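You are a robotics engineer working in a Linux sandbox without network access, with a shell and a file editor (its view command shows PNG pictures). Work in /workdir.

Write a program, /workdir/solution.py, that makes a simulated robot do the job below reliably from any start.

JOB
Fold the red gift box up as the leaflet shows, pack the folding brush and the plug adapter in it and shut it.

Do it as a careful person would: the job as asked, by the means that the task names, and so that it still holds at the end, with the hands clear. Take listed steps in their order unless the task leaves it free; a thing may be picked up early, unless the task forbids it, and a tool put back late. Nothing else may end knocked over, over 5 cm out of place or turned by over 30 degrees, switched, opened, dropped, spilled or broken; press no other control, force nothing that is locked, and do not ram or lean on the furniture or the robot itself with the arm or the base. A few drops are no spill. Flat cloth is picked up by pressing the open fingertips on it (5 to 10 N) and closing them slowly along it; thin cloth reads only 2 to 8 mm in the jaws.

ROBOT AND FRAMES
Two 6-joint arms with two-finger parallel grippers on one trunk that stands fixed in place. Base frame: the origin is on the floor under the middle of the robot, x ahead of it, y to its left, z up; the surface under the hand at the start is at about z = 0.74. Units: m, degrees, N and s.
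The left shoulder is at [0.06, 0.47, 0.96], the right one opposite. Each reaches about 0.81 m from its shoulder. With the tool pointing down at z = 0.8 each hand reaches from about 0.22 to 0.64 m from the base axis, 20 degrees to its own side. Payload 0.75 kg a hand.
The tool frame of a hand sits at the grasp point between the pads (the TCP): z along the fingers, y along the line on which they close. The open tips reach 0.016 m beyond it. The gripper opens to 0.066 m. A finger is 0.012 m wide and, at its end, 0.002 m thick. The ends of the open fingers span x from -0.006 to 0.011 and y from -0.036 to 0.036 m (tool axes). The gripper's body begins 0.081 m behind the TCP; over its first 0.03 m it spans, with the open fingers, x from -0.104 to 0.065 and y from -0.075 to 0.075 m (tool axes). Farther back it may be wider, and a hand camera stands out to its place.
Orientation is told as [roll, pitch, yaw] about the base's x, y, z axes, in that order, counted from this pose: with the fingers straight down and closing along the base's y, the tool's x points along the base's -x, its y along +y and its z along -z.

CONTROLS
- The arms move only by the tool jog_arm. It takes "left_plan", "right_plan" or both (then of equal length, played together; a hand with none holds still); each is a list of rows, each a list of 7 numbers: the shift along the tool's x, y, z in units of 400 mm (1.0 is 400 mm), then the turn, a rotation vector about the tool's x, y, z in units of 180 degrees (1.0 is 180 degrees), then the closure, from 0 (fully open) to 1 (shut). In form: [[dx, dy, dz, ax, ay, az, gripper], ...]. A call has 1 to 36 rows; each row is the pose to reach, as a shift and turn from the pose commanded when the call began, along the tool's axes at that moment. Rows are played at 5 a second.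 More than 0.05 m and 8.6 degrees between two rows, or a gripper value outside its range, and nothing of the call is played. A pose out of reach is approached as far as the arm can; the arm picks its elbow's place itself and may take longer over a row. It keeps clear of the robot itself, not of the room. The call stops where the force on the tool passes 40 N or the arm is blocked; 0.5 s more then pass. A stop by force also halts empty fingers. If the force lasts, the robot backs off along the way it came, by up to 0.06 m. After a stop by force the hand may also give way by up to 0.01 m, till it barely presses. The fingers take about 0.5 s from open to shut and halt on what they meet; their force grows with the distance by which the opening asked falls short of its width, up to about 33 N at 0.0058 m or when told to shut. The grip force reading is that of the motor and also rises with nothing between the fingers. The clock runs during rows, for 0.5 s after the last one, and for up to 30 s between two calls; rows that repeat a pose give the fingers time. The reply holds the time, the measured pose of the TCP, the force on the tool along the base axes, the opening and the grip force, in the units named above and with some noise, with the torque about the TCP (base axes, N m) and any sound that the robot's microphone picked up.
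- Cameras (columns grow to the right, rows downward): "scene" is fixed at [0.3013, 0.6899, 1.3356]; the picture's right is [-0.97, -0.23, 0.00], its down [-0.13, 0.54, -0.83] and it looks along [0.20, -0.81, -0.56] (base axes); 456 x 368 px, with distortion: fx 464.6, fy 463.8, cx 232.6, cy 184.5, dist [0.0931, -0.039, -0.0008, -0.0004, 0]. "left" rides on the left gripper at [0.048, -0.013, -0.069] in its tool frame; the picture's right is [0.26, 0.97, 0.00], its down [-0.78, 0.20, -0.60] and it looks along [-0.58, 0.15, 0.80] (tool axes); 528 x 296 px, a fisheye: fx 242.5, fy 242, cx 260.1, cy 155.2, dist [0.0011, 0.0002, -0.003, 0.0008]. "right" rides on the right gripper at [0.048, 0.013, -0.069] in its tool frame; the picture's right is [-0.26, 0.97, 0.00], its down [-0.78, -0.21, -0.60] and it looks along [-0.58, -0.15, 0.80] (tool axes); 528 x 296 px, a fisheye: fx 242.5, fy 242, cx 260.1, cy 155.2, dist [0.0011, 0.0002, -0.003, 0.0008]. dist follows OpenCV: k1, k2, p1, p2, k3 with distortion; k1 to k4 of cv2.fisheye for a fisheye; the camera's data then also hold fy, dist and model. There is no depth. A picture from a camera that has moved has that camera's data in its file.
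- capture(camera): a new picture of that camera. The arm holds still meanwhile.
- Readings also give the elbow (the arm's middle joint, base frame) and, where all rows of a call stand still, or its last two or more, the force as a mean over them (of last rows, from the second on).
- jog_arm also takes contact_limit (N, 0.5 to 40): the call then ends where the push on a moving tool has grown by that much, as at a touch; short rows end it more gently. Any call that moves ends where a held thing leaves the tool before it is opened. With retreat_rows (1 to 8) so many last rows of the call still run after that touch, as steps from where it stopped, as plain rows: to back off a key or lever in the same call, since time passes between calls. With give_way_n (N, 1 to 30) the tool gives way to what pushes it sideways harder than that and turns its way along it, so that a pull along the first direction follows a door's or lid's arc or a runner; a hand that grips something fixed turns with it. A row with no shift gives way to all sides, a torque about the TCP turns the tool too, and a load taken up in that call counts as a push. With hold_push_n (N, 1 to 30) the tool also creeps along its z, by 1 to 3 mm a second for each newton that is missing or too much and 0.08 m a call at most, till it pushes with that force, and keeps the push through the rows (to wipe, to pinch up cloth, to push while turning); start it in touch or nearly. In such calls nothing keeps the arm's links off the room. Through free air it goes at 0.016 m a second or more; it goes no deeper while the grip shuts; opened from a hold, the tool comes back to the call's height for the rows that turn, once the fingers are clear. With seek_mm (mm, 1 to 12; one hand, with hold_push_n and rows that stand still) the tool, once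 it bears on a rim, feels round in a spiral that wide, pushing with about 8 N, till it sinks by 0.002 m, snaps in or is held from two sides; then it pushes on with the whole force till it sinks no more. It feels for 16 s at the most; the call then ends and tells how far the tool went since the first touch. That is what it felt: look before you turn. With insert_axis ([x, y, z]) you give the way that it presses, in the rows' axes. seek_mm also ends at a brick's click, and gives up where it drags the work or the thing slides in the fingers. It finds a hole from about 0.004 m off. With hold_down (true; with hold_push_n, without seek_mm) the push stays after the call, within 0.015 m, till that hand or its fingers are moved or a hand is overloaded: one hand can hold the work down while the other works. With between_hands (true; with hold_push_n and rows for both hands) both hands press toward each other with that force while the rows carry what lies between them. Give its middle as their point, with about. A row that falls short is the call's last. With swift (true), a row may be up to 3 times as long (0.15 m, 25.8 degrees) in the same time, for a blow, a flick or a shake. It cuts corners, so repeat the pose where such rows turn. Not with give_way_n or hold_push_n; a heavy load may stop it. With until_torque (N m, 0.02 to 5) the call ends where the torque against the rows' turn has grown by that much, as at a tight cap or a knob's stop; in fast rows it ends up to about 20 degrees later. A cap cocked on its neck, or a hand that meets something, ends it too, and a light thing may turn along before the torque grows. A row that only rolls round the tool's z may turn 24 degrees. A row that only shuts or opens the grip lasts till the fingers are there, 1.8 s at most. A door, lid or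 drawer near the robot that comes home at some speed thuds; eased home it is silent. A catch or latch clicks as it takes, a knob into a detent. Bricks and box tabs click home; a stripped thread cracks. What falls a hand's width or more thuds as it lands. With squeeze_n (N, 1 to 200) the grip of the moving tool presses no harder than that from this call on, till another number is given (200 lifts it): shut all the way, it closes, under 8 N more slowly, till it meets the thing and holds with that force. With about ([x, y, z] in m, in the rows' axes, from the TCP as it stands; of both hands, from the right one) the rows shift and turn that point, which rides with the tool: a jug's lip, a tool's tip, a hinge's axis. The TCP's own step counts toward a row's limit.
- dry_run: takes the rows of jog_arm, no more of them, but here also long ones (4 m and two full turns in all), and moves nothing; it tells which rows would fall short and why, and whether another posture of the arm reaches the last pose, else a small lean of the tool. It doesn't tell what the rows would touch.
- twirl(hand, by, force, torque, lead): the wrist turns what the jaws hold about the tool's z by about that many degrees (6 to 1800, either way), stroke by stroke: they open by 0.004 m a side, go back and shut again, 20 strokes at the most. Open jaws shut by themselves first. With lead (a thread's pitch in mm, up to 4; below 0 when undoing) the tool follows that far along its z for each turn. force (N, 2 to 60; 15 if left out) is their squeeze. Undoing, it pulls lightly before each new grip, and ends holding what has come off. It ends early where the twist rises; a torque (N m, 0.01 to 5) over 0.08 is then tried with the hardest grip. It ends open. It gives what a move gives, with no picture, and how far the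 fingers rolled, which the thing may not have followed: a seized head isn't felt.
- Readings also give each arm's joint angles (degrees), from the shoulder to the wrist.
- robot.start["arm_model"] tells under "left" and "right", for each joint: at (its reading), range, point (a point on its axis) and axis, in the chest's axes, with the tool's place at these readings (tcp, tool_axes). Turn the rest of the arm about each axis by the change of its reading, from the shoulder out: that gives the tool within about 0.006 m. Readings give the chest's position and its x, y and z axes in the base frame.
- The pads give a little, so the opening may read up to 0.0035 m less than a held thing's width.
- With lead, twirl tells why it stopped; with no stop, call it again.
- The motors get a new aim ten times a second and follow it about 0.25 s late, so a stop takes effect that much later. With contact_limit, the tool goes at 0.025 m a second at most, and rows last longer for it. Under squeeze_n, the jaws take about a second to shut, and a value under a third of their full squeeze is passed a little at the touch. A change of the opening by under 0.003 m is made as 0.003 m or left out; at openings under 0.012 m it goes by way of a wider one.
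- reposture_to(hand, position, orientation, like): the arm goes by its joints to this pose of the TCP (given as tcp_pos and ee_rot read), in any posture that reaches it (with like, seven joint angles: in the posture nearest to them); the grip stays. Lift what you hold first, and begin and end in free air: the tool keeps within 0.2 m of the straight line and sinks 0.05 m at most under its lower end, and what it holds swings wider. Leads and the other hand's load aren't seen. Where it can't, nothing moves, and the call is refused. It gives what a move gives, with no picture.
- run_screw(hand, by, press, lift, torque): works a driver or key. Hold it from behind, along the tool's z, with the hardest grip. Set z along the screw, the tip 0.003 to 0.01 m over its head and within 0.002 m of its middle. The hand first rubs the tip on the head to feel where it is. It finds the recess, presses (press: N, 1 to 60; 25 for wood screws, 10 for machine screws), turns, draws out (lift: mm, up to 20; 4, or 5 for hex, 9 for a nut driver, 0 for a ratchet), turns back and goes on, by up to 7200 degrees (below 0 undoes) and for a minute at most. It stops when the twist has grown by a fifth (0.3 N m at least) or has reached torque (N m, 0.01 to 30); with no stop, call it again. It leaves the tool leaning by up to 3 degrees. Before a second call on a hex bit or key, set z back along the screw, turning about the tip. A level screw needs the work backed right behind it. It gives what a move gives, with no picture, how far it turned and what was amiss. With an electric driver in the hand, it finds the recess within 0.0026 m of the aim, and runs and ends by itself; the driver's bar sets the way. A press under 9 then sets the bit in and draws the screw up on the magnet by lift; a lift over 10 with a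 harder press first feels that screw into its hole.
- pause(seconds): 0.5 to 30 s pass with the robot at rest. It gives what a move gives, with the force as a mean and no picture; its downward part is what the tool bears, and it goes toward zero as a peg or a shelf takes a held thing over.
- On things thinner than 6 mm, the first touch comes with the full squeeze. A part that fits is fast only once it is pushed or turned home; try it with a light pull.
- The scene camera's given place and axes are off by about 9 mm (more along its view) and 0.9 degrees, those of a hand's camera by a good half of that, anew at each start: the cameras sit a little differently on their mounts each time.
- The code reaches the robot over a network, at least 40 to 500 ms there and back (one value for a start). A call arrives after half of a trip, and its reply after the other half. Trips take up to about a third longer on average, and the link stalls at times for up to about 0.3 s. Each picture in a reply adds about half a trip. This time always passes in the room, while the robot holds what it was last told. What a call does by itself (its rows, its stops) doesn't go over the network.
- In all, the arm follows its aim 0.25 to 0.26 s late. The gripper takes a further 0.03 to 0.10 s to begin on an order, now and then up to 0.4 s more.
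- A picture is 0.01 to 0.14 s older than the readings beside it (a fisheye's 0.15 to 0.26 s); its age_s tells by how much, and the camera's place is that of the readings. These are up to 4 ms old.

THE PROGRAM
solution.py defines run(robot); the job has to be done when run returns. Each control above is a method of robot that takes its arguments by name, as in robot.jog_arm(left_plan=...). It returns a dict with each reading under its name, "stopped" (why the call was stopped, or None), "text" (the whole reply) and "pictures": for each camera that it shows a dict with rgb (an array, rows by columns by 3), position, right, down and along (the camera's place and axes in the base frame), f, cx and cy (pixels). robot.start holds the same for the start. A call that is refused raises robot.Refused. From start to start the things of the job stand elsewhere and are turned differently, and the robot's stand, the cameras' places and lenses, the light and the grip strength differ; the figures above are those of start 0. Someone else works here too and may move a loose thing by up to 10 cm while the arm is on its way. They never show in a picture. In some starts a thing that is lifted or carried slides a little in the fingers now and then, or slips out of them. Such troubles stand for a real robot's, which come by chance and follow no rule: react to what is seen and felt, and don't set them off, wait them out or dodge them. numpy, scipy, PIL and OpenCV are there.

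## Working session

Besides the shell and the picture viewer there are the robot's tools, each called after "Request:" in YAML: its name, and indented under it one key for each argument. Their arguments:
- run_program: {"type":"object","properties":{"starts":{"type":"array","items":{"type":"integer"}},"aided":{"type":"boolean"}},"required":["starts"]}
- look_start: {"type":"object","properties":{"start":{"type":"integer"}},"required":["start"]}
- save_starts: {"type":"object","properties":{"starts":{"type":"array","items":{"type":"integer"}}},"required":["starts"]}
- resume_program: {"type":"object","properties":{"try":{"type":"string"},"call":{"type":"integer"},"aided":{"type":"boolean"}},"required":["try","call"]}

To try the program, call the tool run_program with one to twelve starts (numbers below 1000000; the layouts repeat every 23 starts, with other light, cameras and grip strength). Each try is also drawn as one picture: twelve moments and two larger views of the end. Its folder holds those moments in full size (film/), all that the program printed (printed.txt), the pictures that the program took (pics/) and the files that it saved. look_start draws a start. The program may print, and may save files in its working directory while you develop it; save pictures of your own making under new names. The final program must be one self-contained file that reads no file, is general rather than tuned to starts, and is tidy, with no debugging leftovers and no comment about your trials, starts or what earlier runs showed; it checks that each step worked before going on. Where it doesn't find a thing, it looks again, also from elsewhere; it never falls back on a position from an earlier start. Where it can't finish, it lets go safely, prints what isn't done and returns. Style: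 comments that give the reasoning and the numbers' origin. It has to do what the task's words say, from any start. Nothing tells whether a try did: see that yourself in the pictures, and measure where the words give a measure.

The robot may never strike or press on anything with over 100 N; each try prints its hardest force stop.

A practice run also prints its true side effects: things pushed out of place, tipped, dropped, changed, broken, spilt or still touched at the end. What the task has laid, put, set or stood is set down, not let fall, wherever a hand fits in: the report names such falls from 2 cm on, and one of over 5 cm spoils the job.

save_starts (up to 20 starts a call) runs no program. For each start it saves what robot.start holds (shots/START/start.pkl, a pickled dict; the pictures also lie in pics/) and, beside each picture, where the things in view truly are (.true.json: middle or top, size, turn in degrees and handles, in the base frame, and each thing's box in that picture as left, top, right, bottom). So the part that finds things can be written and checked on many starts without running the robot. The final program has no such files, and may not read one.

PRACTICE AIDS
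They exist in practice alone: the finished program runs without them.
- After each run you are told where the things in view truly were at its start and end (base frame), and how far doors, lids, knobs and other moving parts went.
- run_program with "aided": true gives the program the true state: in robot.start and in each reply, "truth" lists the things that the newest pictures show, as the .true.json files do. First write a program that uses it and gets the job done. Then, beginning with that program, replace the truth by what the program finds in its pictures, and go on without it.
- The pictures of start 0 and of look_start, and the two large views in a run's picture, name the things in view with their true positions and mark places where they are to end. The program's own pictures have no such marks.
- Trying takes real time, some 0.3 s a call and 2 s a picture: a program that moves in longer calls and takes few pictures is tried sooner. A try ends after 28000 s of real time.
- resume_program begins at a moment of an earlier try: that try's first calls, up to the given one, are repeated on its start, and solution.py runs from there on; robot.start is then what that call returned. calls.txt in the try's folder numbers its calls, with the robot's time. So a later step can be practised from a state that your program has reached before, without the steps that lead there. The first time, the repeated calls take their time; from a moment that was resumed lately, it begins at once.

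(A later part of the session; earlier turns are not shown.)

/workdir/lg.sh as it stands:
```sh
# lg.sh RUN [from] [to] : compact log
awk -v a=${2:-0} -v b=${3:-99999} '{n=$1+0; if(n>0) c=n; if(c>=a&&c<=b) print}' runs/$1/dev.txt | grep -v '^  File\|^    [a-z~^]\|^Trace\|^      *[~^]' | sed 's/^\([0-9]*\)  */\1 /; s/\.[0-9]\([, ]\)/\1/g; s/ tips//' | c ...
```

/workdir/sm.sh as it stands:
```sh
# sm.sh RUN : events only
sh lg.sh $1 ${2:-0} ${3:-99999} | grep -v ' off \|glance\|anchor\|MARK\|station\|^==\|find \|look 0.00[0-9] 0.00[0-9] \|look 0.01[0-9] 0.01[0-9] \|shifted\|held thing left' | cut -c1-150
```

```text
truly, at the start (base frame, m): red gift box middle [0.302, -0.042, 0.741], turned -10.0 degrees; folding brush middle [0.585, 0.054, 0.75], turned -45.0 degrees; red gift box inside top [0.302, -0.04, 0.743], turned -10.0 degrees; plug adapter middle [0.584, -0.211, 0.751], turned 41.0 degrees; red gift box inner wall middle [0.276, -0.198, 0.741], turned to -0.0 degrees (shut 90.0, open 0.0); red gift box right front ear middle [0.405, -0.153, 0.741], turned to -0.0 degrees (shut 90.0, open 0.0); red gift box wall top middle [0.281, -0.168, 0.741], turned to -0.0 degrees (shut 90.0, open 0.0); red gift box front wall middle [0.286, -0.136, 0.741], turned to -0.0 degrees (shut 90.0, open 0.0); red gift box lid middle [0.333, 0.141, 0.741], turned to -0.0 degrees (shut 90.0, open 0.0); red gift box back wall middle [0.318, 0.052, 0.741], turned to -0.0 degrees (shut 90.0, open 0.0); red gift box lid flap middle [0.347, 0.225, 0.741], turned to -0.0 degrees (shut 90.0, open 0.0); red gift box left lid wing middle [0.227, 0.162, 0.741], turned to 0.0 degrees (shut 90.0, open 0.0); red gift box right lid wing middle [0.44, 0.126, 0.741], turned to 0.0 degrees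 (shut 90.0, open 0.0); red gift box right side middle [0.421, -0.062, 0.741], turned to -0.0 degrees (shut 90.0, open 0.0); red gift box left back ear middle [0.199, 0.069, 0.741], turned to 0.0 degrees (shut 90.0, open 0.0); red gift box right back ear middle [0.436, 0.029, 0.741], turned to 0.0 degrees (shut 90.0, open 0.0)
truly, at the end (base frame, m): red gift box right back ear middle [0.351, 0.126, 0.77], turned to 89.5 degrees (shut 90.0, open 0.0); red gift box left lid wing middle [0.387, -0.031, 0.778], turned to 88.2 degrees (shut 90.0, open 0.0); red gift box left back ear middle [0.332, 0.003, 0.77], turned to 89.5 degrees (shut 90.0, open 0.0); red gift box right lid wing middle [0.414, 0.142, 0.778], turned to 88.1 degrees (shut 90.0, open 0.0); red gift box left side middle [0.391, -0.036, 0.77], turned to 89.6 degrees (shut 90.0, open 0.0); red gift box lid middle [0.397, 0.056, 0.799], turned to 91.9 degrees (shut 90.0, open 0.0); red gift box back wall middle [0.338, 0.065, 0.77], turned to 87.7 degrees (shut 90.0, open 0.0); red gift box right side middle [0.419, 0.146, 0.77], turned to 89.2 degrees (shut 90.0, open 0.0); red gift box wall top middle [0.467, 0.045, 0.799], turned to 82.1 degrees (shut 90.0, open 0.0); short finger middle [0.465, 0.245, 0.76], turned -90.0 degrees; red gift box inner wall middle [0.464, 0.046, 0.771], turned to 97.1 degrees (shut 90.0, open 0.0); red gift box front wall middle [0.471, 0.045, 0.77], turned to 89.6 degrees (shut 90.0, open 0.0); long finger middle [0.465, 0.295, 0.766], turned -90.0 degrees; long finger middle [0.515, 0.245, 0.766], turned -90.0 degrees; short finger middle [0.515, 0.295, 0.76], turned -90.0 degrees; long finger middle [0.565, 0.245, 0.766], turned -90.0 degrees
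truly, parts that move: red gift box inner wall turns from 90 (shut) to 0 (open) degrees: -0 at the start, -0 to 108.9 on the way, 97.1 at the end; red gift box right front ear turns from 90 (shut) to 0 (open) degrees: -0 at the start, -20.6 to 149.4 on the way, 89.6 at the end; red gift box wall top turns from 90 (shut) to 0 (open) degrees: -0 at the start, -0.1 to 98.4 on the way, 82.1 at the end; red gift box front wall turns from 90 (shut) to 0 (open) degrees: -0 at the start, -1.4 to 90.5 on the way, 89.6 at the end; red gift box lid turns from 90 (shut) to 0 (open) degrees: -0 at the start, -1.3 to 91.9 on the way, 91.9 at the end; red gift box back wall turns from 90 (shut) to 0 (open) degrees: -0 at the start, -1.2 to 90.4 on the way, 87.7 at the end; red gift box lid flap turns from 90 (shut) to 0 (open) degrees: -0 at the start, -5.2 to 131.6 on the way, 87.9 at the end; red gift box left lid wing turns from 90 (shut) to 0 (open) degrees: 0 at the start, 0 to 133.8 on the way, 88.2 at the end

start 35: the program ran to its end; ended at 1533 s after 856 calls; force stops 0; side effects: none; picture: runs/107_start35/film.png
truly, at the start (base frame, m): red gift box middle [0.303, -0.046, 0.741], turned 10.0 degrees; folding brush middle [0.555, 0.018, 0.75], turned -65.0 degrees; red gift box inside top [0.303, -0.045, 0.743], turned 10.0 degrees; plug adapter middle [0.511, -0.109, 0.751], turned 166.0 degrees; red gift box inner wall middle [0.33, -0.203, 0.741], turned to -0.0 degrees (shut 90.0, open 0.0); red gift box wall top middle [0.325, -0.172, 0.741], turned to -0.0 degrees (shut 90.0, open 0.0); red gift box front wall middle [0.319, -0.14, 0.741], turned to -0.0 degrees (shut 90.0, open 0.0); red gift box right front ear middle [0.437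, -0.117, 0.741], turned to -0.0 degrees (shut 90.0, open 0.0); red gift box right lid wing middle [0.377, 0.158, 0.741], turned to 0.0 degrees (shut 90.0, open 0.0); red gift box lid middle [0.271, 0.136, 0.741], turned to -0.0 degrees (shut 90.0, open 0.0); red gift box left front ear middle [0.201, -0.158, 0.741], turned to -0.0 degrees (shut 90.0, open 0.0); red gift box lid flap middle [0.257, 0.22, 0.741], turned to -0.0 degrees (shut 90.0, open 0.0); red gift box back wall middle [0.287, 0.048, 0.741], turned to -0.0 degrees (shut 90.0, open 0.0); red gift box right back ear middle [0.406, 0.065, 0.741], turned to 0.0 degrees (shut 90.0, open 0.0); red gift box right side middle [0.422, -0.026, 0.741], turned to -0.0 degrees (shut 90.0, open 0.0); short finger middle [0.465, 0.245, 0.76], turned -90.0 degrees
truly, at the end (base frame, m): red gift box right back ear middle [0.339, 0.12, 0.77], turned to 89.5 degrees (shut 90.0, open 0.0); red gift box left lid wing middle [0.38, -0.036, 0.778], turned to 88.1 degrees (shut 90.0, open 0.0); red gift box right lid wing middle [0.401, 0.138, 0.778], turned to 88.1 degrees (shut 90.0, open 0.0); red gift box left back ear middle [0.324, -0.004, 0.77], turned to 89.5 degrees (shut 90.0, open 0.0); red gift box left side middle [0.384, -0.04, 0.77], turned to 89.4 degrees (shut 90.0, open 0.0); red gift box lid middle [0.387, 0.052, 0.799], turned to 92.0 degrees (shut 90.0, open 0.0); red gift box right side middle [0.405, 0.142, 0.77], turned to 89.3 degrees (shut 90.0, open 0.0); red gift box back wall middle [0.327, 0.059, 0.77], turned to 87.8 degrees (shut 90.0, open 0.0); red gift box wall top middle [0.458, 0.043, 0.799], turned to 82.3 degrees (shut 90.0, open 0.0); short finger middle [0.465, 0.245, 0.76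], turned -90.0 degrees; red gift box inner wall middle [0.454, 0.044, 0.771], turned to 96.9 degrees (shut 90.0, open 0.0); red gift box front wall middle [0.461, 0.043, 0.77], turned to 89.6 degrees (shut 90.0, open 0.0); long finger middle [0.465, 0.295, 0.766], turned -90.0 degrees; long finger middle [0.515, 0.245, 0.766], turned -90.0 degrees; short finger middle [0.515, 0.295, 0.76], turned -90.0 degrees; long finger middle [0.565, 0.245, 0.766], turned -90.0 degrees
truly, parts that move: red gift box inner wall turns from 90 (shut) to 0 (open) degrees: -0 at the start, -0 to 105 on the way, 96.9 at the end; red gift box wall top turns from 90 (shut) to 0 (open) degrees: -0 at the start, -0 to 98.4 on the way, 82.3 at the end; red gift box front wall turns from 90 (shut) to 0 (open) degrees: -0 at the start, -0.7 to 90.5 on the way, 89.6 at the end; red gift box right front ear turns from 90 (shut) to 0 (open) degrees: -0 at the start, -19.3 to 149.4 on the way, 89.6 at the end; red gift box right lid wing turns from 90 (shut) to 0 (open) degrees: 0 at the start, 0 to 133.9 on the way, 88.1 at the end; red gift box lid turns from 90 (shut) to 0 (open) degrees: -0 at the start, -1.1 to 92 on the way, 92 at the end; red gift box left front ear turns from 90 (shut) to 0 (open) degrees: -0 at the start, -35.8 to 149.1 on the way, 89.6 at the end; red gift box lid flap turns from 90 (shut) to 0 (open) degrees: -0 at the start, -4.1 to 105.7 on the way, 87.8 at the end

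start 36: the program ran to its end; ended at 1631 s after 788 calls; force stops 0; side effects: none; picture: runs/107_start36/film.png
truly, at the start (base frame, m): red gift box middle [0.382, -0.111, 0.741], turned 7.0 degrees; red gift box inside top [0.382, -0.109, 0.743], turned 7.0 degrees; plug adapter middle [0.583, -0.069, 0.751], turned 84.0 degrees; red gift box inner wall middle [0.401, -0.268, 0.741], turned to -0.0 degrees (shut 90.0, open 0.0); red gift box wall top middle [0.397, -0.237, 0.741], turned to -0.0 degrees (shut 90.0, open 0.0); red gift box front wall middle [0.394, -0.205, 0.741], turned to -0.0 degrees (shut 90.0, open 0.0); red gift box lid middle [0.36, 0.073, 0.741], turned to -0.0 degrees (shut 90.0, open 0.0); red gift box lid flap middle [0.349, 0.158, 0.741], turned to -0.0 degrees (shut 90.0, open 0.0); red gift box right front ear middle [0.512, -0.188, 0.741], turned to -0.0 degrees (shut 90.0, open 0.0); red gift box left lid wing middle [0.252, 0.063, 0.741], turned to 0.0 degrees (shut 90.0, open 0.0); red gift box back wall middle [0.37, -0.016, 0.741], turned to -0.0 degrees (shut 90.0, open 0.0); red gift box right lid wing middle [0.466, 0.089, 0.741], turned to 0.0 degrees (shut 90.0, open 0.0); short finger middle [0.465, 0.195, 0.76], turned -90.0 degrees; red gift box left back ear middle [0.252, -0.033, 0.741], turned to 0.0 degrees (shut 90.0, open 0.0); red gift box left front ear middle [0.274, -0.217, 0.741], turned to -0.0 degrees (shut 90.0, open 0.0); red gift box right back ear middle [0.49, -0.004, 0.741], turned to 0.0 degrees (shut 90.0, open 0.0)
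truly, at the end (base frame, m): red gift box left lid wing middle [0.371, -0.032, 0.777], turned to 88.2 degrees (shut 90.0, open 0.0); red gift box right lid wing middle [0.396, 0.142, 0.777], turned to 88.2 degrees (shut 90.0, open 0.0); red gift box left side middle [0.375, -0.037, 0.77], turned to 89.9 degrees (shut 90.0, open 0.0); red gift box left back ear middle [0.316, 0.001, 0.77], turned to 89.5 degrees (shut 90.0, open 0.0); red gift box lid middle [0.381, 0.055, 0.798], turned to 92.6 degrees (shut 90.0, open 0.0); red gift box right side middle [0.401, 0.145, 0.77], turned to 89.5 degrees (shut 90.0, open 0.0); red gift box back wall middle [0.321, 0.064, 0.77], turned to 87.8 degrees (shut 90.0, open 0.0); red gift box wall top middle [0.451, 0.045, 0.799], turned to 81.5 degrees (shut 90.0, open 0.0); short finger middle [0.465, 0.195, 0.76], turned -90.0 degrees; long finger middle [0.465, 0.245, 0.766], turned -90.0 degrees; red gift box inner wall middle [0.447, 0.046, 0.771], turned to 97.7 degrees (shut 90.0, open 0.0); red gift box front wall middle [0.454, 0.045, 0.77], turned to 89.6 degrees (shut 90.0, open 0.0); long finger middle [0.515, 0.195, 0.766], turned -90.0 degrees; short finger middle [0.515, 0.245, 0.76], turned -90.0 degrees; long finger middle [0.565, 0.195, 0.766], turned -90.0 degrees; short finger middle [0.565, 0.245, 0.76], turned -90.0 degrees
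truly, parts that move: red gift box inner wall turns from 90 (shut) to 0 (open) degrees: -0 at the start, -0 to 110.2 on the way, 97.7 at the end; red gift box wall top turns from 90 (shut) to 0 (open) degrees: -0 at the start, -0 to 98.5 on the way, 81.5 at the end; red gift box front wall turns from 90 (shut) to 0 (open) degrees: -0 at the start, -0.1 to 90.6 on the way, 89.6 at the end; red gift box lid turns from 90 (shut) to 0 (open) degrees: -0 at the start, -1.6 to 92.6 on the way, 92.6 at the end; red gift box lid flap turns from 90 (shut) to 0 (open) degrees: -0 at the start, -5.3 to 112.6 on the way, 87.3 at the end; red gift box right front ear turns from 90 (shut) to 0 (open) degrees: -0 at the start, -21 to 151.3 on the way, 89.6 at the end; red gift box left lid wing turns from 90 (shut) to 0 (open) degrees: 0 at the start, 0 to 125.3 on the way, 88.2 at the end; red gift box back wall turns from 90 (shut) to 0 (open) degrees: -0 at the start, -1.2 to 90.4 on the way, 87.8 at the end

start 37: the program ran to its end; ended at 1675 s after 839 calls; force stops 0; side effects: none; picture: runs/107_start37/film.png
truly, at the start (base frame, m): red gift box middle [0.338, -0.085, 0.741], turned -4.0 degrees; folding brush middle [0.579, -0.014, 0.75], turned -112.0 degrees; red gift box inside top [0.338, -0.084, 0.743], turned -4.0 degrees; plug adapter middle [0.652, -0.219, 0.751], turned 24.0 degrees; red gift box lid middle [0.352, 0.099, 0.741], turned to -0.0 degrees (shut 90.0, open 0.0); red gift box back wall middle [0.345, 0.01, 0.741], turned to -0.0 degrees (shut 90.0, open 0.0); red gift box lid flap middle [0.358, 0.185, 0.741], turned to -0.0 degrees (shut 90.0, open 0.0); red gift box left lid wing middle [0.244, 0.111, 0.741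], turned to 0.0 degrees (shut 90.0, open 0.0); red gift box right lid wing middle [0.46, 0.094, 0.741], turned to 0.0 degrees (shut 90.0, open 0.0); red gift box left back ear middle [0.225, 0.016, 0.741], turned to 0.0 degrees (shut 90.0, open 0.0); red gift box right back ear middle [0.464, -0.002, 0.741], turned to 0.0 degrees (shut 90.0, open 0.0); red gift box right front ear middle [0.451, -0.187, 0.741], turned to -0.0 degrees (shut 90.0, open 0.0); red gift box inner wall middle [0.326, -0.243, 0.741], turned to -0.0 degrees (shut 90.0, open 0.0); red gift box left side middle [0.218, -0.076, 0.741], turned to -0.0 degrees (shut 90.0, open 0.0); short finger middle [0.515, 0.245, 0.76], turned -90.0 degrees; red gift box wall top middle [0.328, -0.212, 0.741], turned to -0.0 degrees (shut 90.0, open 0.0)
truly, at the end (base frame, m): red gift box left lid wing middle [0.366, -0.056, 0.777], turned to 88.1 degrees (shut 90.0, open 0.0); red gift box right lid wing middle [0.393, 0.118, 0.777], turned to 88.1 degrees (shut 90.0, open 0.0); red gift box left side middle [0.367, -0.06, 0.77], turned to 89.2 degrees (shut 90.0, open 0.0); red gift box left back ear middle [0.309, -0.021, 0.77], turned to 89.6 degrees (shut 90.0, open 0.0); red gift box lid middle [0.377, 0.031, 0.798], turned to 90.5 degrees (shut 90.0, open 0.0); red gift box right side middle [0.396, 0.121, 0.77], turned to 89.2 degrees (shut 90.0, open 0.0); red gift box back wall middle [0.316, 0.041, 0.77], turned to 89.6 degrees (shut 90.0, open 0.0); red gift box wall top middle [0.444, 0.021, 0.799], turned to 81.9 degrees (shut 90.0, open 0.0); red gift box inner wall middle [0.441, 0.021, 0.771], turned to 97.3 degrees (shut 90.0, open 0.0); red gift box front wall middle [0.448, 0.02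, 0.77], turned to 89.6 degrees (shut 90.0, open 0.0); short finger middle [0.515, 0.245, 0.76], turned -90.0 degrees; long finger middle [0.515, 0.295, 0.766], turned -90.0 degrees; long finger middle [0.565, 0.245, 0.766], turned -90.0 degrees; short finger middle [0.565, 0.295, 0.76], turned -90.0 degrees; long finger middle [0.615, 0.245, 0.766], turned -90.0 degrees; short finger middle [0.615, 0.295, 0.76], turned -90.0 degrees
truly, parts that move: red gift box lid turns from 90 (shut) to 0 (open) degrees: -0 at the start, -1.7 to 90.5 on the way, 90.5 at the end; red gift box back wall turns from 90 (shut) to 0 (open) degrees: -0 at the start, -1.4 to 90.4 on the way, 89.6 at the end; red gift box lid flap turns from 90 (shut) to 0 (open) degrees: -0 at the start, -5.6 to 133.8 on the way, 89.6 at the end; red gift box left lid wing turns from 90 (shut) to 0 (open) degrees: 0 at the start, 0 to 123 on the way, 88.1 at the end; red gift box right lid wing turns from 90 (shut) to 0 (open) degrees: 0 at the start, 0 to 126.1 on the way, 88.1 at the end; red gift box left back ear turns from 90 (shut) to 0 (open) degrees: 0 at the start, -37.8 to 149.8 on the way, 89.6 at the end; red gift box right back ear turns from 90 (shut) to 0 (open) degrees: 0 at the start, -19.8 to 149.4 on the way, 89.6 at the end; red gift box right front ear turns from 90 (shut) to 0 (open) degrees: -0 at the start, -19.6 to 149.9 on the way, 89.6 at the end
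```

```bash
cd /workdir; sh sm.sh 107_start32 | head -80; grep -E "FAIL|\{|Error" m1.txt | head -30
```

```text
(316 -138 -17.4)  | err -4 -0 -0  edge -0.304
 443 NOTE heard: click, click
804 look 0.020 0.020 0.003 0.003 0.003 (391 47 84.1) back=85 lid=73 flap=94 RW=90 LBE=83 LW=90 | err -3 -2 -0 LBE-6
Starting the step over: the box cannot be taken hold of to move it.
devlib.Trouble: it did not work with: lid
10 10 FAIL 0s 672,50,126 541,-186,-89 |{the folding brush lies where no hand can move it @fetch}{the folding brush lies where no hand can move it @fetch}{the folding brush lies where no hand can move it @fetch}
10 5 FAIL 9s 665,108,98 545,-295,-35 |{the folding brush lies where no hand can move it @fetch}{the folding brush lies where no hand can move it @fetch}{the folding brush lies where no hand can move it @fetch}
10 6 FAIL 5s 645,69,134 510,-257,-86 |{the folding brush lies where no hand can move it @fetch}{the folding brush lies where no hand can move it @fetch}{the folding brush lies where no hand can move it @fetch}
10 7 FAIL 7s 668,85,110 630,-295,-36 |{the folding brush lies where no hand can move it @fetch}{the folding brush lies where no hand can move it @fetch}{the folding brush lies where no hand can move it @fetch}
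10 8 FAIL 0s 680,51,132 570,-201,-78 |{the folding brush lies where no hand can move it @fetch}{the folding brush lies where no hand can move it @fetch}{the folding brush lies where no hand can move it @fetch}
```

```bash
cd /workdir; ls runs/107_start32 | head -30; grep -c "" runs/107_start32/dev.txt; grep -E "Starting|NOTE|Trouble" runs/107_start*/dev.txt | cut -c1-220
```

```text
calls.txt
ck_s0_110.pkl
ck_s10_733.pkl
ck_s11_804.pkl
ck_s1_239.pkl
ck_s2_277.pkl
ck_s3_378.pkl
ck_s4_408.pkl
ck_s5_452.pkl
ck_s6_452.pkl
ck_s7_561.pkl
ck_s8_643.pkl
ck_s9_708.pkl
dev.txt
devlib_used.py
film
film.png
log.pkl
pics
printed.txt
solution.py
558
runs/107_start23/dev.txt:    496 NOTE stopped in row 3 (right hand): the held thing left the tool; the commanded pose is now the measured one
runs/107_start23/dev.txt:    506 NOTE heard: click, click
runs/107_start27/dev.txt:    480 NOTE heard: click, click
runs/107_start28/dev.txt:    438 NOTE stopped in row 3 (right hand): the held thing left the tool; the commanded pose is now the measured one
runs/107_start28/dev.txt:    468 NOTE heard: click, click
runs/107_start29/dev.txt:    421 NOTE heard: click, click
runs/107_start30/dev.txt:    463 NOTE heard: click, click
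runs/107_start30/dev.txt:Starting the step over: the plug adapter is not where it was.
runs/107_start32/dev.txt:    433 NOTE stopped in row 3 (right hand): the held thing left the tool; the commanded pose is now the measured one
runs/107_start32/dev.txt:    437 NOTE stopped in row 3 (right hand): the held thing left the tool; the commanded pose is now the measured one
runs/107_start32/dev.txt:    443 NOTE heard: click, click
runs/107_start32/dev.txt:Starting the step over: the box cannot be taken hold of to move it.
runs/107_start32/dev.txt:    raise Trouble(f"it did not work with: {', '.join(todo)}".replace("_", " "))
runs/107_start32/dev.txt:devlib.Trouble: it did not work with: lid
runs/107_start34/dev.txt:    446 NOTE heard: click, click
runs/107_start35/dev.txt:    153 NOTE stopped in row 2 (right hand): the held thing left the tool; the commanded pose is now the measured one
runs/107_start35/dev.txt:    452 NOTE stopped in row 3 (right hand): the held thing left the tool; the commanded pose is now the measured one
runs/107_start35/dev.txt:    465 NOTE heard: click, click
runs/107_start35/dev.txt:Starting the step over: the plug adapter is not where it was.
runs/107_start36/dev.txt:    443 NOTE heard: click, click
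runs/107_start37/dev.txt:    430 NOTE stopped in row 3 (right hand): the held thing left the tool; the commanded pose is now the measured one
runs/107_start37/dev.txt:    438 NOTE heard: click, click
runs/107_start37/dev.txt:Starting the step over: the folding brush is not where it was.
```

```bash
cd /workdir; cat sm.sh st.sh lg.sh; grep -n -E "^(==|--|STAGE|stage)" runs/107_start32/dev.txt | head -30; grep -E " look " runs/107_start32/dev.txt | cut -c1-200 | tail -42
```

```text
# sm.sh RUN : events only
sh lg.sh $1 ${2:-0} ${3:-99999} | grep -v ' off \|glance\|anchor\|MARK\|station\|^==\|find \|look 0.00[0-9] 0.00[0-9] \|look 0.01[0-9] 0.01[0-9] \|shifted\|held thing left' | cut -c1-150
# st.sh RUN K [maxlines] : log of stage K
awk -v k=$2 '/^== /{on=($2==k)} on' runs/$1/dev.txt | grep -v '^  File\|^    [a-z~^]\|^Trace\|^      *[~^]\|grip [lr]\|^MARK' | sed 's/^\([0-9]*\)  */\1 /; s/\.[0-9]\([, ]\)/\1/g; s/ tips//' | cut -c1-${W:-150} | head -${3:-60}
# lg.sh RUN [from] [to] : compact log
awk -v a=${2:-0} -v b=${3:-99999} '{n=$1+0; if(n>0) c=n; if(c>=a&&c<=b) print}' runs/$1/dev.txt | grep -v '^  File\|^    [a-z~^]\|^Trace\|^      *[~^]' | sed 's/^\([0-9]*\)  */\1 /; s/\.[0-9]\([, ]\)/\1/g; s/ tips//' | cut -c1-170
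5:== 0 raise the sides
105:== 1 set the sides upright
127:== 2 fold the ears in
190:== 3 crease the front wall
211:== 4 raise it and roll the inner wall over
246:== 5 press its tabs home
248:== 6 raise the lid's wings
340:== 7 raise the flap and the back wall
399:== 8 pack the brush and the adapter
441:== 9 crease the lid
456:== 10 tuck the wings and the flap in
518:== 11 press the lid flush
129 look 0.001 0.001 0.001 (304 -139 -17.7) RS=24 | err -4 -1 -0.1 
147 look 0.002 0.002 0.002 (299 -141 -19.2) RS=68 | err -4 -1 -0.3 
166 look 0.002 0.002 0.002 (294 -139 -19.7) RS=72 | err -4 -1 -0.3 
181 look 0.002 0.002 (399 -109 -0.4) RS=73 | err -4 -1 -0.4 
202 look 0.002 0.002 0.002 (402 -109 -0.5) RS=73 LS=26 | err -5 -1 -0.5 
220 look 0.002 0.002 0.002 (398 -111 -0.7) RS=72 LS=68 | err -4 -1 -0.5 
239 look 0.002 0.002 0.002 (400 -111 -1.0) RS=72 LS=71 | err -4 -1 -0.5 
257 look 0.002 0.002 0.002 (397 -110 -1.7) RFE=-6 RBE=-5 LS=70 | err -4 -1 -0.4 
277 look 0.003 0.003 0.003 (398 -109 -1.1) RFE=-5 RBE=-5 LS=80 LFE=-14 LBE=-12 | err -4 -1 -0.4 LS-8
298 look 0.003 0.003 0.003 (399 -108 -1.0) RBE=-4 LFE=-14 LBE=-13 | err -3 -1 -0.3 
321 look 0.004 0.004 0.004 (398 -107 -0.9) RBE=-4 LFE=-14 | err -3 -1 -0.1 
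342 look 0.003 0.003 0.003 (398 -107 -0.9) RBE=-4 | err -3 -1 -0.3 
357 look 0.004 0.004 (310 -29 0.0) RBE=-4 | err -3 -0 -0.3 
378 look 0.003 0.003 0.003 (309 -30 -0.1)  | err -3 -0 -0.2 
390 look 0.004 0.004 (324 -28 -0.4)  | err -3 -0 -0.3 
408 look 0.002 0.002 0.002 (327 -25 -2.8) front=21 | err -3 -1 -0.2 
452 look 0.002 0.002 0.002 (325 -26 -2.5)  | err -4 -1 -0.3 LS-4
469 look 0.000 0.000 0.000 (315 -22 -2.7) RW=10 | err -3 -0 -0.3 
486 look 0.000 0.000 0.000 (302 -21 -2.7) RW=31 LS=93 | err -4 -1 -0.4 
508 look 0.002 0.002 0.002 (297 -20 -3.4) RW=75 LS=93 | err -4 -1 -0.5 
523 look 0.002 0.002 (354 -88 -10.2) RW=75 LS=93 | err -4 -1 -0.3 
540 look 0.002 0.002 0.002 (355 -85 -10.2) RW=74 LS=93 LW=30 | err -4 -1 -0.3 
561 look 0.003 0.003 0.003 (361 -87 -10.0) RW=74 LS=93 LW=71 | err -4 -1 -0.3 
575 look 0.000 0.000 (295 -49 -10.2) RW=74 LW=71 | err -3 -1 -0.3 
596 look 0.000 0.000 0.000 (293 -51 -10.2) flap=22 RW=75 LW=70 | err -3 -1 -0.3 
613 look 0.000 0.000 0.000 (292 -51 -9.7) flap=47 RW=74 LW=71 | err -3 -1 -0.1 
643 look 0.001 0.001 0.001 (292 -53 -9.9) back=38 lid=7 flap=53 RW=74 LW=71 | err -3 -1 -0.2 back-4 lid+6
682 look 0.002 0.002 (292 -53 -9.9) back=38 lid=7 flap=52 RW=73 LW=72 | err -4 -2 -0.2 back-4 lid+6
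708 look 0.001 0.001 (292 -53 -10.0) back=38 lid=7 flap=52 RW=73 LW=72 | err -4 -2 -0.3 back-4 lid+6
733 look 0.001 0.001 0.001 (294 -49 -10.2) back=42 lid=21 flap=52 RW=73 LW=72 | err -3 1 -0.3 back-4 lid+7
748 look 0.005 0.005 (363 30 59.1) back=41 lid=19 flap=52 RW=73 LW=71 | err -4 0 -0.2 back-4 lid+6
760 look 0.003 0.003 (383 48 78.8) back=46 lid=12 flap=52 RW=73 LW=71 | err -4 -2 -0.4 
804 look 0.020 0.020 0.003 0.003 0.003 (391 47 84.1) back=85 lid=73 flap=94 RW=90 LBE=83 LW=90 | err -3 -2 -0.2 LBE-6
815 look 0.003 0.003 0.003 (424 46 83.8) back=85 lid=74 flap=96 RW=90 LW=90 | err -2 -2 -0.4 rim-12 LBE-4
828 look 0.003 0.003 0.003 (455 45 82.8) back=85 lid=73 flap=109 RW=90 LW=90 | err -2 -2 -0.3 flap+16 rim-13 LBE-4
842 look 0.003 0.003 0.003 (465 39 82.8) back=84 lid=74 flap=94 RW=90 LW=90 | err -2 -2 -0.2 rim-13 LBE-4
856 look 0.002 0.002 0.002 (475 35 82.8) back=85 lid=74 flap=115 RW=90 LW=90 | err -2 -2 -0.4 flap+22 rim-13 LBE-4
867 look 0.002 0.002 0.002 (492 24 83.4) back=85 lid=74 flap=108 RW=90 LW=90 | err -2 -2 -0.2 flap+15 rim-13 LBE-4
871 look 0.001 0.001 (492 24 83.2) back=85 lid=74 flap=108 RW=90 LW=90 | err -2 -2 -0.3 flap+15 LBE-4
```

View /workdir/runs/107_start32/film.png

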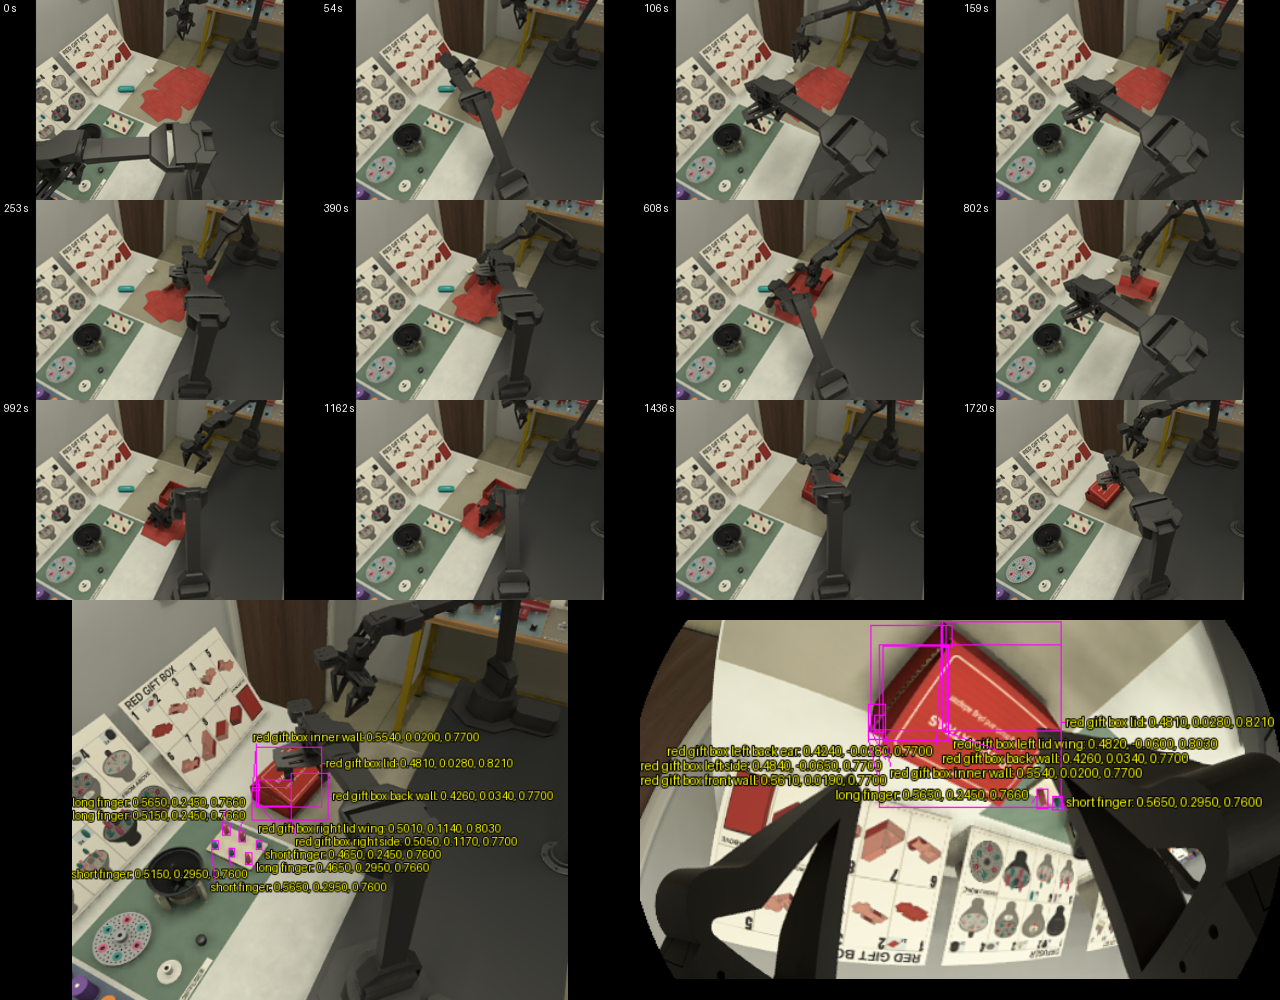

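```bash
cd /workdir; W=190 sh st.sh 107_start32 10 70; W=190 sh st.sh 107_start32 11 22
```

```text
== 10 tuck the wings and the flap in
736 glance r 0.001 0 0 0 
737 r off 1,-0,0 -2,-49,15 -2,-78,15 F 0,1,2 gap 28 (297 -49 -9.9) back=46 lid~14 flap=55 RW~73 LW=71
738 r off 1,-0,-0 -2,-60,14 -2,-69,14 F -2,-5,2 gap 8 (298 -47 -10.0) back=45 lid~14 flap=55 RW~73 LW=71
739 r off 1,0,-0 -3,-60,14 -3,-69,14 F -2,-6,1 gap 8 (298 -46 -9.9) back=45 lid~14 flap=55 RW~73 LW=71
740 r off 1,-0,0 -2,-57,15 -2,-66,15 F -6,-11,1 gap 8 (367 29 59.3) back=45 lid=14 flap=55 RW~73 LW~71
741 r off 1,-0,0 -1,-49,15 -1,-77,15 F -12,2,2 gap 28 (367 29 59.3) back=45 lid=14 flap=55 RW~73 LW~71
742 r off 0,-0,-0 -2,-49,72 -2,-77,72 F -0,0,-3 gap 28 (367 29 59.3) back=45 lid=14 flap=55 RW~73 LW~71
748 look 0.005 0.005 (363 30 59.1) back=41 lid=19 flap=52 RW=73 LW=71 | err -4 0 -0 back-4 lid+6
748 shifted (363 30 59.1) back=41 lid=19 flap=52 RW=73 LW=71 | err -4 0 -0 back-4 lid+6
751 glance l 0.000 -0 0 0 
752 l off 0,0,0 99,3,15 79,3,15 F -0,-1,2 gap 20 (367 29 59.4) back=45 lid~14 flap~55 RW=73 LW~71
753 l off 0,0,-1 89,3,14 87,3,13 F -0,1,1 gap 2 (368 30 59.3) back=44 lid~14 flap~55 RW=73 LW~71
754 l off -1,-0,-1 91,3,14 89,3,14 F -2,-7,-3 gap 2 (387 50 79.2) back=44 lid~14 flap~55 RW=73 LW~71
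755 l off -0,-1,1 99,2,15 79,2,15 F 3,4,1 gap 20 (387 50 79.2) back=44 lid~14 flap~55 RW=73 LW~71
756 l off 0,-1,1 99,2,73 79,2,73 F -0,-1,-4 gap 20 (387 50 79.1) back=44 lid=14 flap~55 RW=73 LW~71
760 look 0.003 0.003 (383 48 78.8) back=46 lid=12 flap=52 RW=73 LW=71 | err -4 -2 -0 
760 shifted (383 48 78.8) back=46 lid=12 flap=52 RW=73 LW=71 | err -4 -2 -0 
760 station L None
764 glance l 0.008 0 -1 -0 
768 l off -1,0,0 105,146,147 44,166,156 F 2,4,1 gap 65 (387 50 79.2) back=50 lid=14 flap=55 RW=73 LW=71
768 r off -1,1,-2 -49,168,155 -111,150,146 F 6,-1,-2 gap 65 (387 50 79.2) back=50 lid=14 flap=55 RW=73 LW=71
769 l off -1,-0,2 105,84,165 43,99,181 F 2,5,0 gap 65 (387 50 79.2) back=69 lid=18 flap=55 RW=73 LW=71
769 r off 0,-1,-0 -48,100,180 -111,87,163 F -7,3,-1 gap 65 (387 50 79.2) back=69 lid=18 flap=55 RW=73 LW=71
770 l off -1,-0,2 103,40,160 42,49,180 F 2,6,1 gap 65 (387 50 79.3) back=82 lid=22 flap=55 RW=73 LW=71
770 r off -0,1,1 -50,52,179 -112,45,159 F -4,3,0 gap 65 (387 50 79.3) back=82 lid=22 flap=55 RW=73 LW=71
771 l off 2,-1,1 83,30,132 46,48,178 F 1,-0,3 gap 62 (387 50 79.0) back=81 lid=25 flap=55 RW=99 LW=90
771 r off -1,-1,-0 -51,50,178 -91,31,130 F -0,1,3 gap 65 (387 50 79.0) back=81 lid=25 flap=55 RW=99 LW=90
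772 l off 2,-2,2 83,0,114 45,4,163 F 1,6,2 gap 62 (387 50 79.0) back~81 lid=33 flap=55 RW=99 LW=92
772 r off -1,-0,-0 -52,7,161 -90,4,112 F -6,3,4 gap 62 (387 50 79.0) back~81 lid=33 flap=55 RW=99 LW=92
773 l off 3,-2,1 83,-17,89 46,-27,137 F 2,6,2 gap 62 (391 50 79.9) back~81 lid=50 flap=55 RW=95 LW=92
773 r off 1,2,1 -52,-21,138 -89,-9,89 F -3,2,2 gap 62 (391 50 79.9) back~81 lid=50 flap=55 RW=95 LW=92
774 l off 3,-3,-0 84,-21,73 46,-39,119 F 2,3,1 gap 62 (393 49 79.7) back~81 lid=60 flap=55 RW=96 LW=91
774 r off 0,1,0 -52,-33,120 -90,-14,73 F -6,5,2 gap 62 (393 49 79.7) back~81 lid=60 flap=55 RW=96 LW=91
775 l off 1,-2,0 88,-24,71 45,-42,111 F 1,6,2 gap 62 (394 47 80.3) back~81 lid=64 flap=55 RW=88 LW=88
775 r off 1,-0,1 -51,-38,113 -93,-16,71 F -4,5,2 gap 62 (394 47 80.3) back~81 lid=64 flap=55 RW=88 LW=88
776 l off -0,-1,1 103,-35,94 44,-42,113 F 3,9,1 gap 62 (394 47 80.3) back~81 lid=64 flap=55 RW=88 LW=88
776 r off 1,-2,1 -51,-40,113 -110,-28,94 F -7,5,1 gap 62 (394 47 80.3) back~81 lid=64 flap=55 RW=88 LW=88
777 r off -0,-1,1 -52,-49,136 -111,-39,117 F -3,4,-2 gap 62 (394 47 80.3) back~81 lid=64 flap=55 RW=88 LW=88
778 r off -1,-1,-0 -53,-49,184 -112,-38,166 F 0,0,-3 gap 62 (394 47 80.4) back~81 lid=64 flap=55 RW=88 LW=88
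779 r off 1,-0,1 -62,149,143 -64,103,181 F 7,-0,-2 gap 59 (394 47 80.4) back=90 lid=64 flap=55 RW=88 LW~88
781 r off 1,0,0 -33,94,78 -35,48,116 F -6,0,2 gap 59 (394 47 80.4) back=90 lid=64 flap=55 RW=88 LW=88
782 r off -0,1,0 -35,80,48 -37,34,86 F -3,0,3 gap 59 (394 47 80.4) back=90 lid=64 flap=55 RW=88 LW=88
783 l off -0,0,0 103,-45,116 44,-51,134 F 4,9,-0 gap 62 (394 47 80.3) back=89 lid=58 flap=55 RW=88 LW=88
784 l off -1,-0,2 102,-45,168 43,-52,187 F 0,0,-3 gap 62 (394 47 80.4) back=89 lid=58 flap=55 RW=88 LW=88
785 l off 1,0,0 18,-4,189 16,-62,166 F -1,-3,-1 gap 62 (394 47 80.4) back=89 lid=58 flap=55 RW=88 LW=88
787 l off 0,-0,1 17,-5,139 15,-62,117 F 0,-1,3 gap 61 (395 47 80.4) back=89 lid=58 flap=56 RW=88 LW=88
788 l off 0,-2,3 17,-0,125 14,-58,105 F -4,-11,-0 gap 62 (394 48 80.8) back=88 lid=60 flap=72 RW=88 LW=88
789 l off 2,-0,2 18,11,106 14,-49,95 F -1,-9,-1 gap 62 (391 49 82.3) back=87 lid=62 flap=92 RW=88 LW=88
790 l off 3,-3,3 21,15,95 14,-46,92 F -2,-9,-0 gap 62 (386 50 85.5) back=87 lid=64 flap=97 RW=88 LW=88
791 l off 3,-2,1 21,14,89 13,-47,85 F 4,1,5 gap 62 (385 50 85.6) back=85 lid=71 flap=93 RW=88 LW=88
792 l off 2,-1,2 20,12,88 12,-48,80 F 4,4,5 gap 62 (385 50 85.7) back=86 lid=72 flap=94 RW=88 LW=88
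793 l off -1,3,5 20,11,88 11,-49,78 F 6,7,10 gap 62 (386 47 85.7) back=86 lid=72 flap=94 RW=88 LW=88
794 r off 1,4,3 -25,77,46 -31,28,79 F -3,2,1 gap 59 (386 47 85.7) back=86 lid=72 flap=94 RW=88 LW=88
795 l off 1,-0,-0 21,3,117 15,-57,108 F -1,-0,-3 gap 62 (390 45 84.3) back=86 lid=72 flap=93 RW=88 LW=88
796 l off -0,-0,0 38,-3,153 32,-64,143 F -2,-0,-3 gap 62 (390 45 84.3) back=86 lid=72 flap=93 RW=88 LW=88
797 r off 6,1,13 -25,80,49 -30,28,79 F -9,4,15 gap 60 (393 49 84.3) back=86 lid=72 flap=93 RW=88 LW=88
798 r off 1,-0,1 -27,101,82 -33,49,111 F -0,-0,-3 gap 59 (393 49 84.3) back=86 lid=72 flap=93 RW=88 LW=88
804 look 0.020 0.020 0.003 0.003 0.003 (391 47 84.1) back=85 lid=73 flap=94 RW=90 LBE=83 LW=90 | err -3 -2 -0 LBE-6
== 11 press the lid flush
804 station L 150
808 glance l 0.001 0 -0 -0 
810 l off -11,-4,41 -4,-24,102 -4,-24,102 F 5,6,31 gap 0 (407 36 84.7) rim=95 inner=85 back=86 lid=73 flap=93 RW=88 LW=88
811 l off -3,0,4 -2,-23,103 -2,-23,103 F 0,0,-2 gap 0 (411 55 86.9) rim=95 inner=85 back=86 lid=73 flap=93 RW=88 LW=88
815 look 0.003 0.003 0.003 (424 46 83.8) back=85 lid=74 flap=96 RW=90 LW=90 | err -2 -2 -0 rim-12 LBE-4
815 station L 180
819 glance l 0.002 -0 0 -0 
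821 l off -11,-7,40 -1,-23,100 -1,-23,100 F 4,6,30 gap 0 (443 33 84.6) rim=95 inner=84 back=86 lid=73 flap=93 RW=88 LW=88
822 l off -2,1,1 8,-17,99 8,-17,99 F -5,-9,-1 gap 0 (442 47 86.3) rim=95 inner=84 back=86 lid=73 flap=93 RW=88 LW=88
828 look 0.003 0.003 0.003 (455 45 82.8) back=85 lid=73 flap=109 RW=90 LW=90 | err -2 -2 -0 flap+16 rim-13 LBE-4
830 station L 270
833 glance l 0.025 -0 0 0 
835 l off -10,-6,37 -2,-23,98 -2,-23,98 F 3,7,28 gap 0 (474 35 82.7) rim=95 inner=84 back=86 lid=73 flap=93 RW=88 LW=88
836 l off 1,-1,1 2,-11,99 2,-11,99 F -7,-8,-2 gap 0 (468 42 83.1) rim=95 inner=84 back=86 lid=73 flap=93 RW=88 LW=88
842 look 0.003 0.003 0.003 (465 39 82.8) back=84 lid=74 flap=94 RW=90 LW=90 | err -2 -2 -0 rim-13 LBE-4
844 station L 270
847 glance l 0.023 -0 0 0 
849 l off -10,-5,36 -2,-21,97 -2,-21,97 F 1,4,29 gap 0 (486 29 82.8) rim=95 inner=84 back=86 lid=73 flap=93 RW=88 LW=88
850 l off 1,-1,-0 1,-10,98 1,-10,98 F -7,-9,-2 gap 0 (477 37 83.3) rim=95 inner=84 back=86 lid=73 flap=93 RW=88 LW=88
856 look 0.002 0.002 0.002 (475 35 82.8) back=85 lid=74 flap=115 RW=90 LW=90 | err -2 -2 -0 flap+22 rim-13 LBE-4
856 station L 240
```

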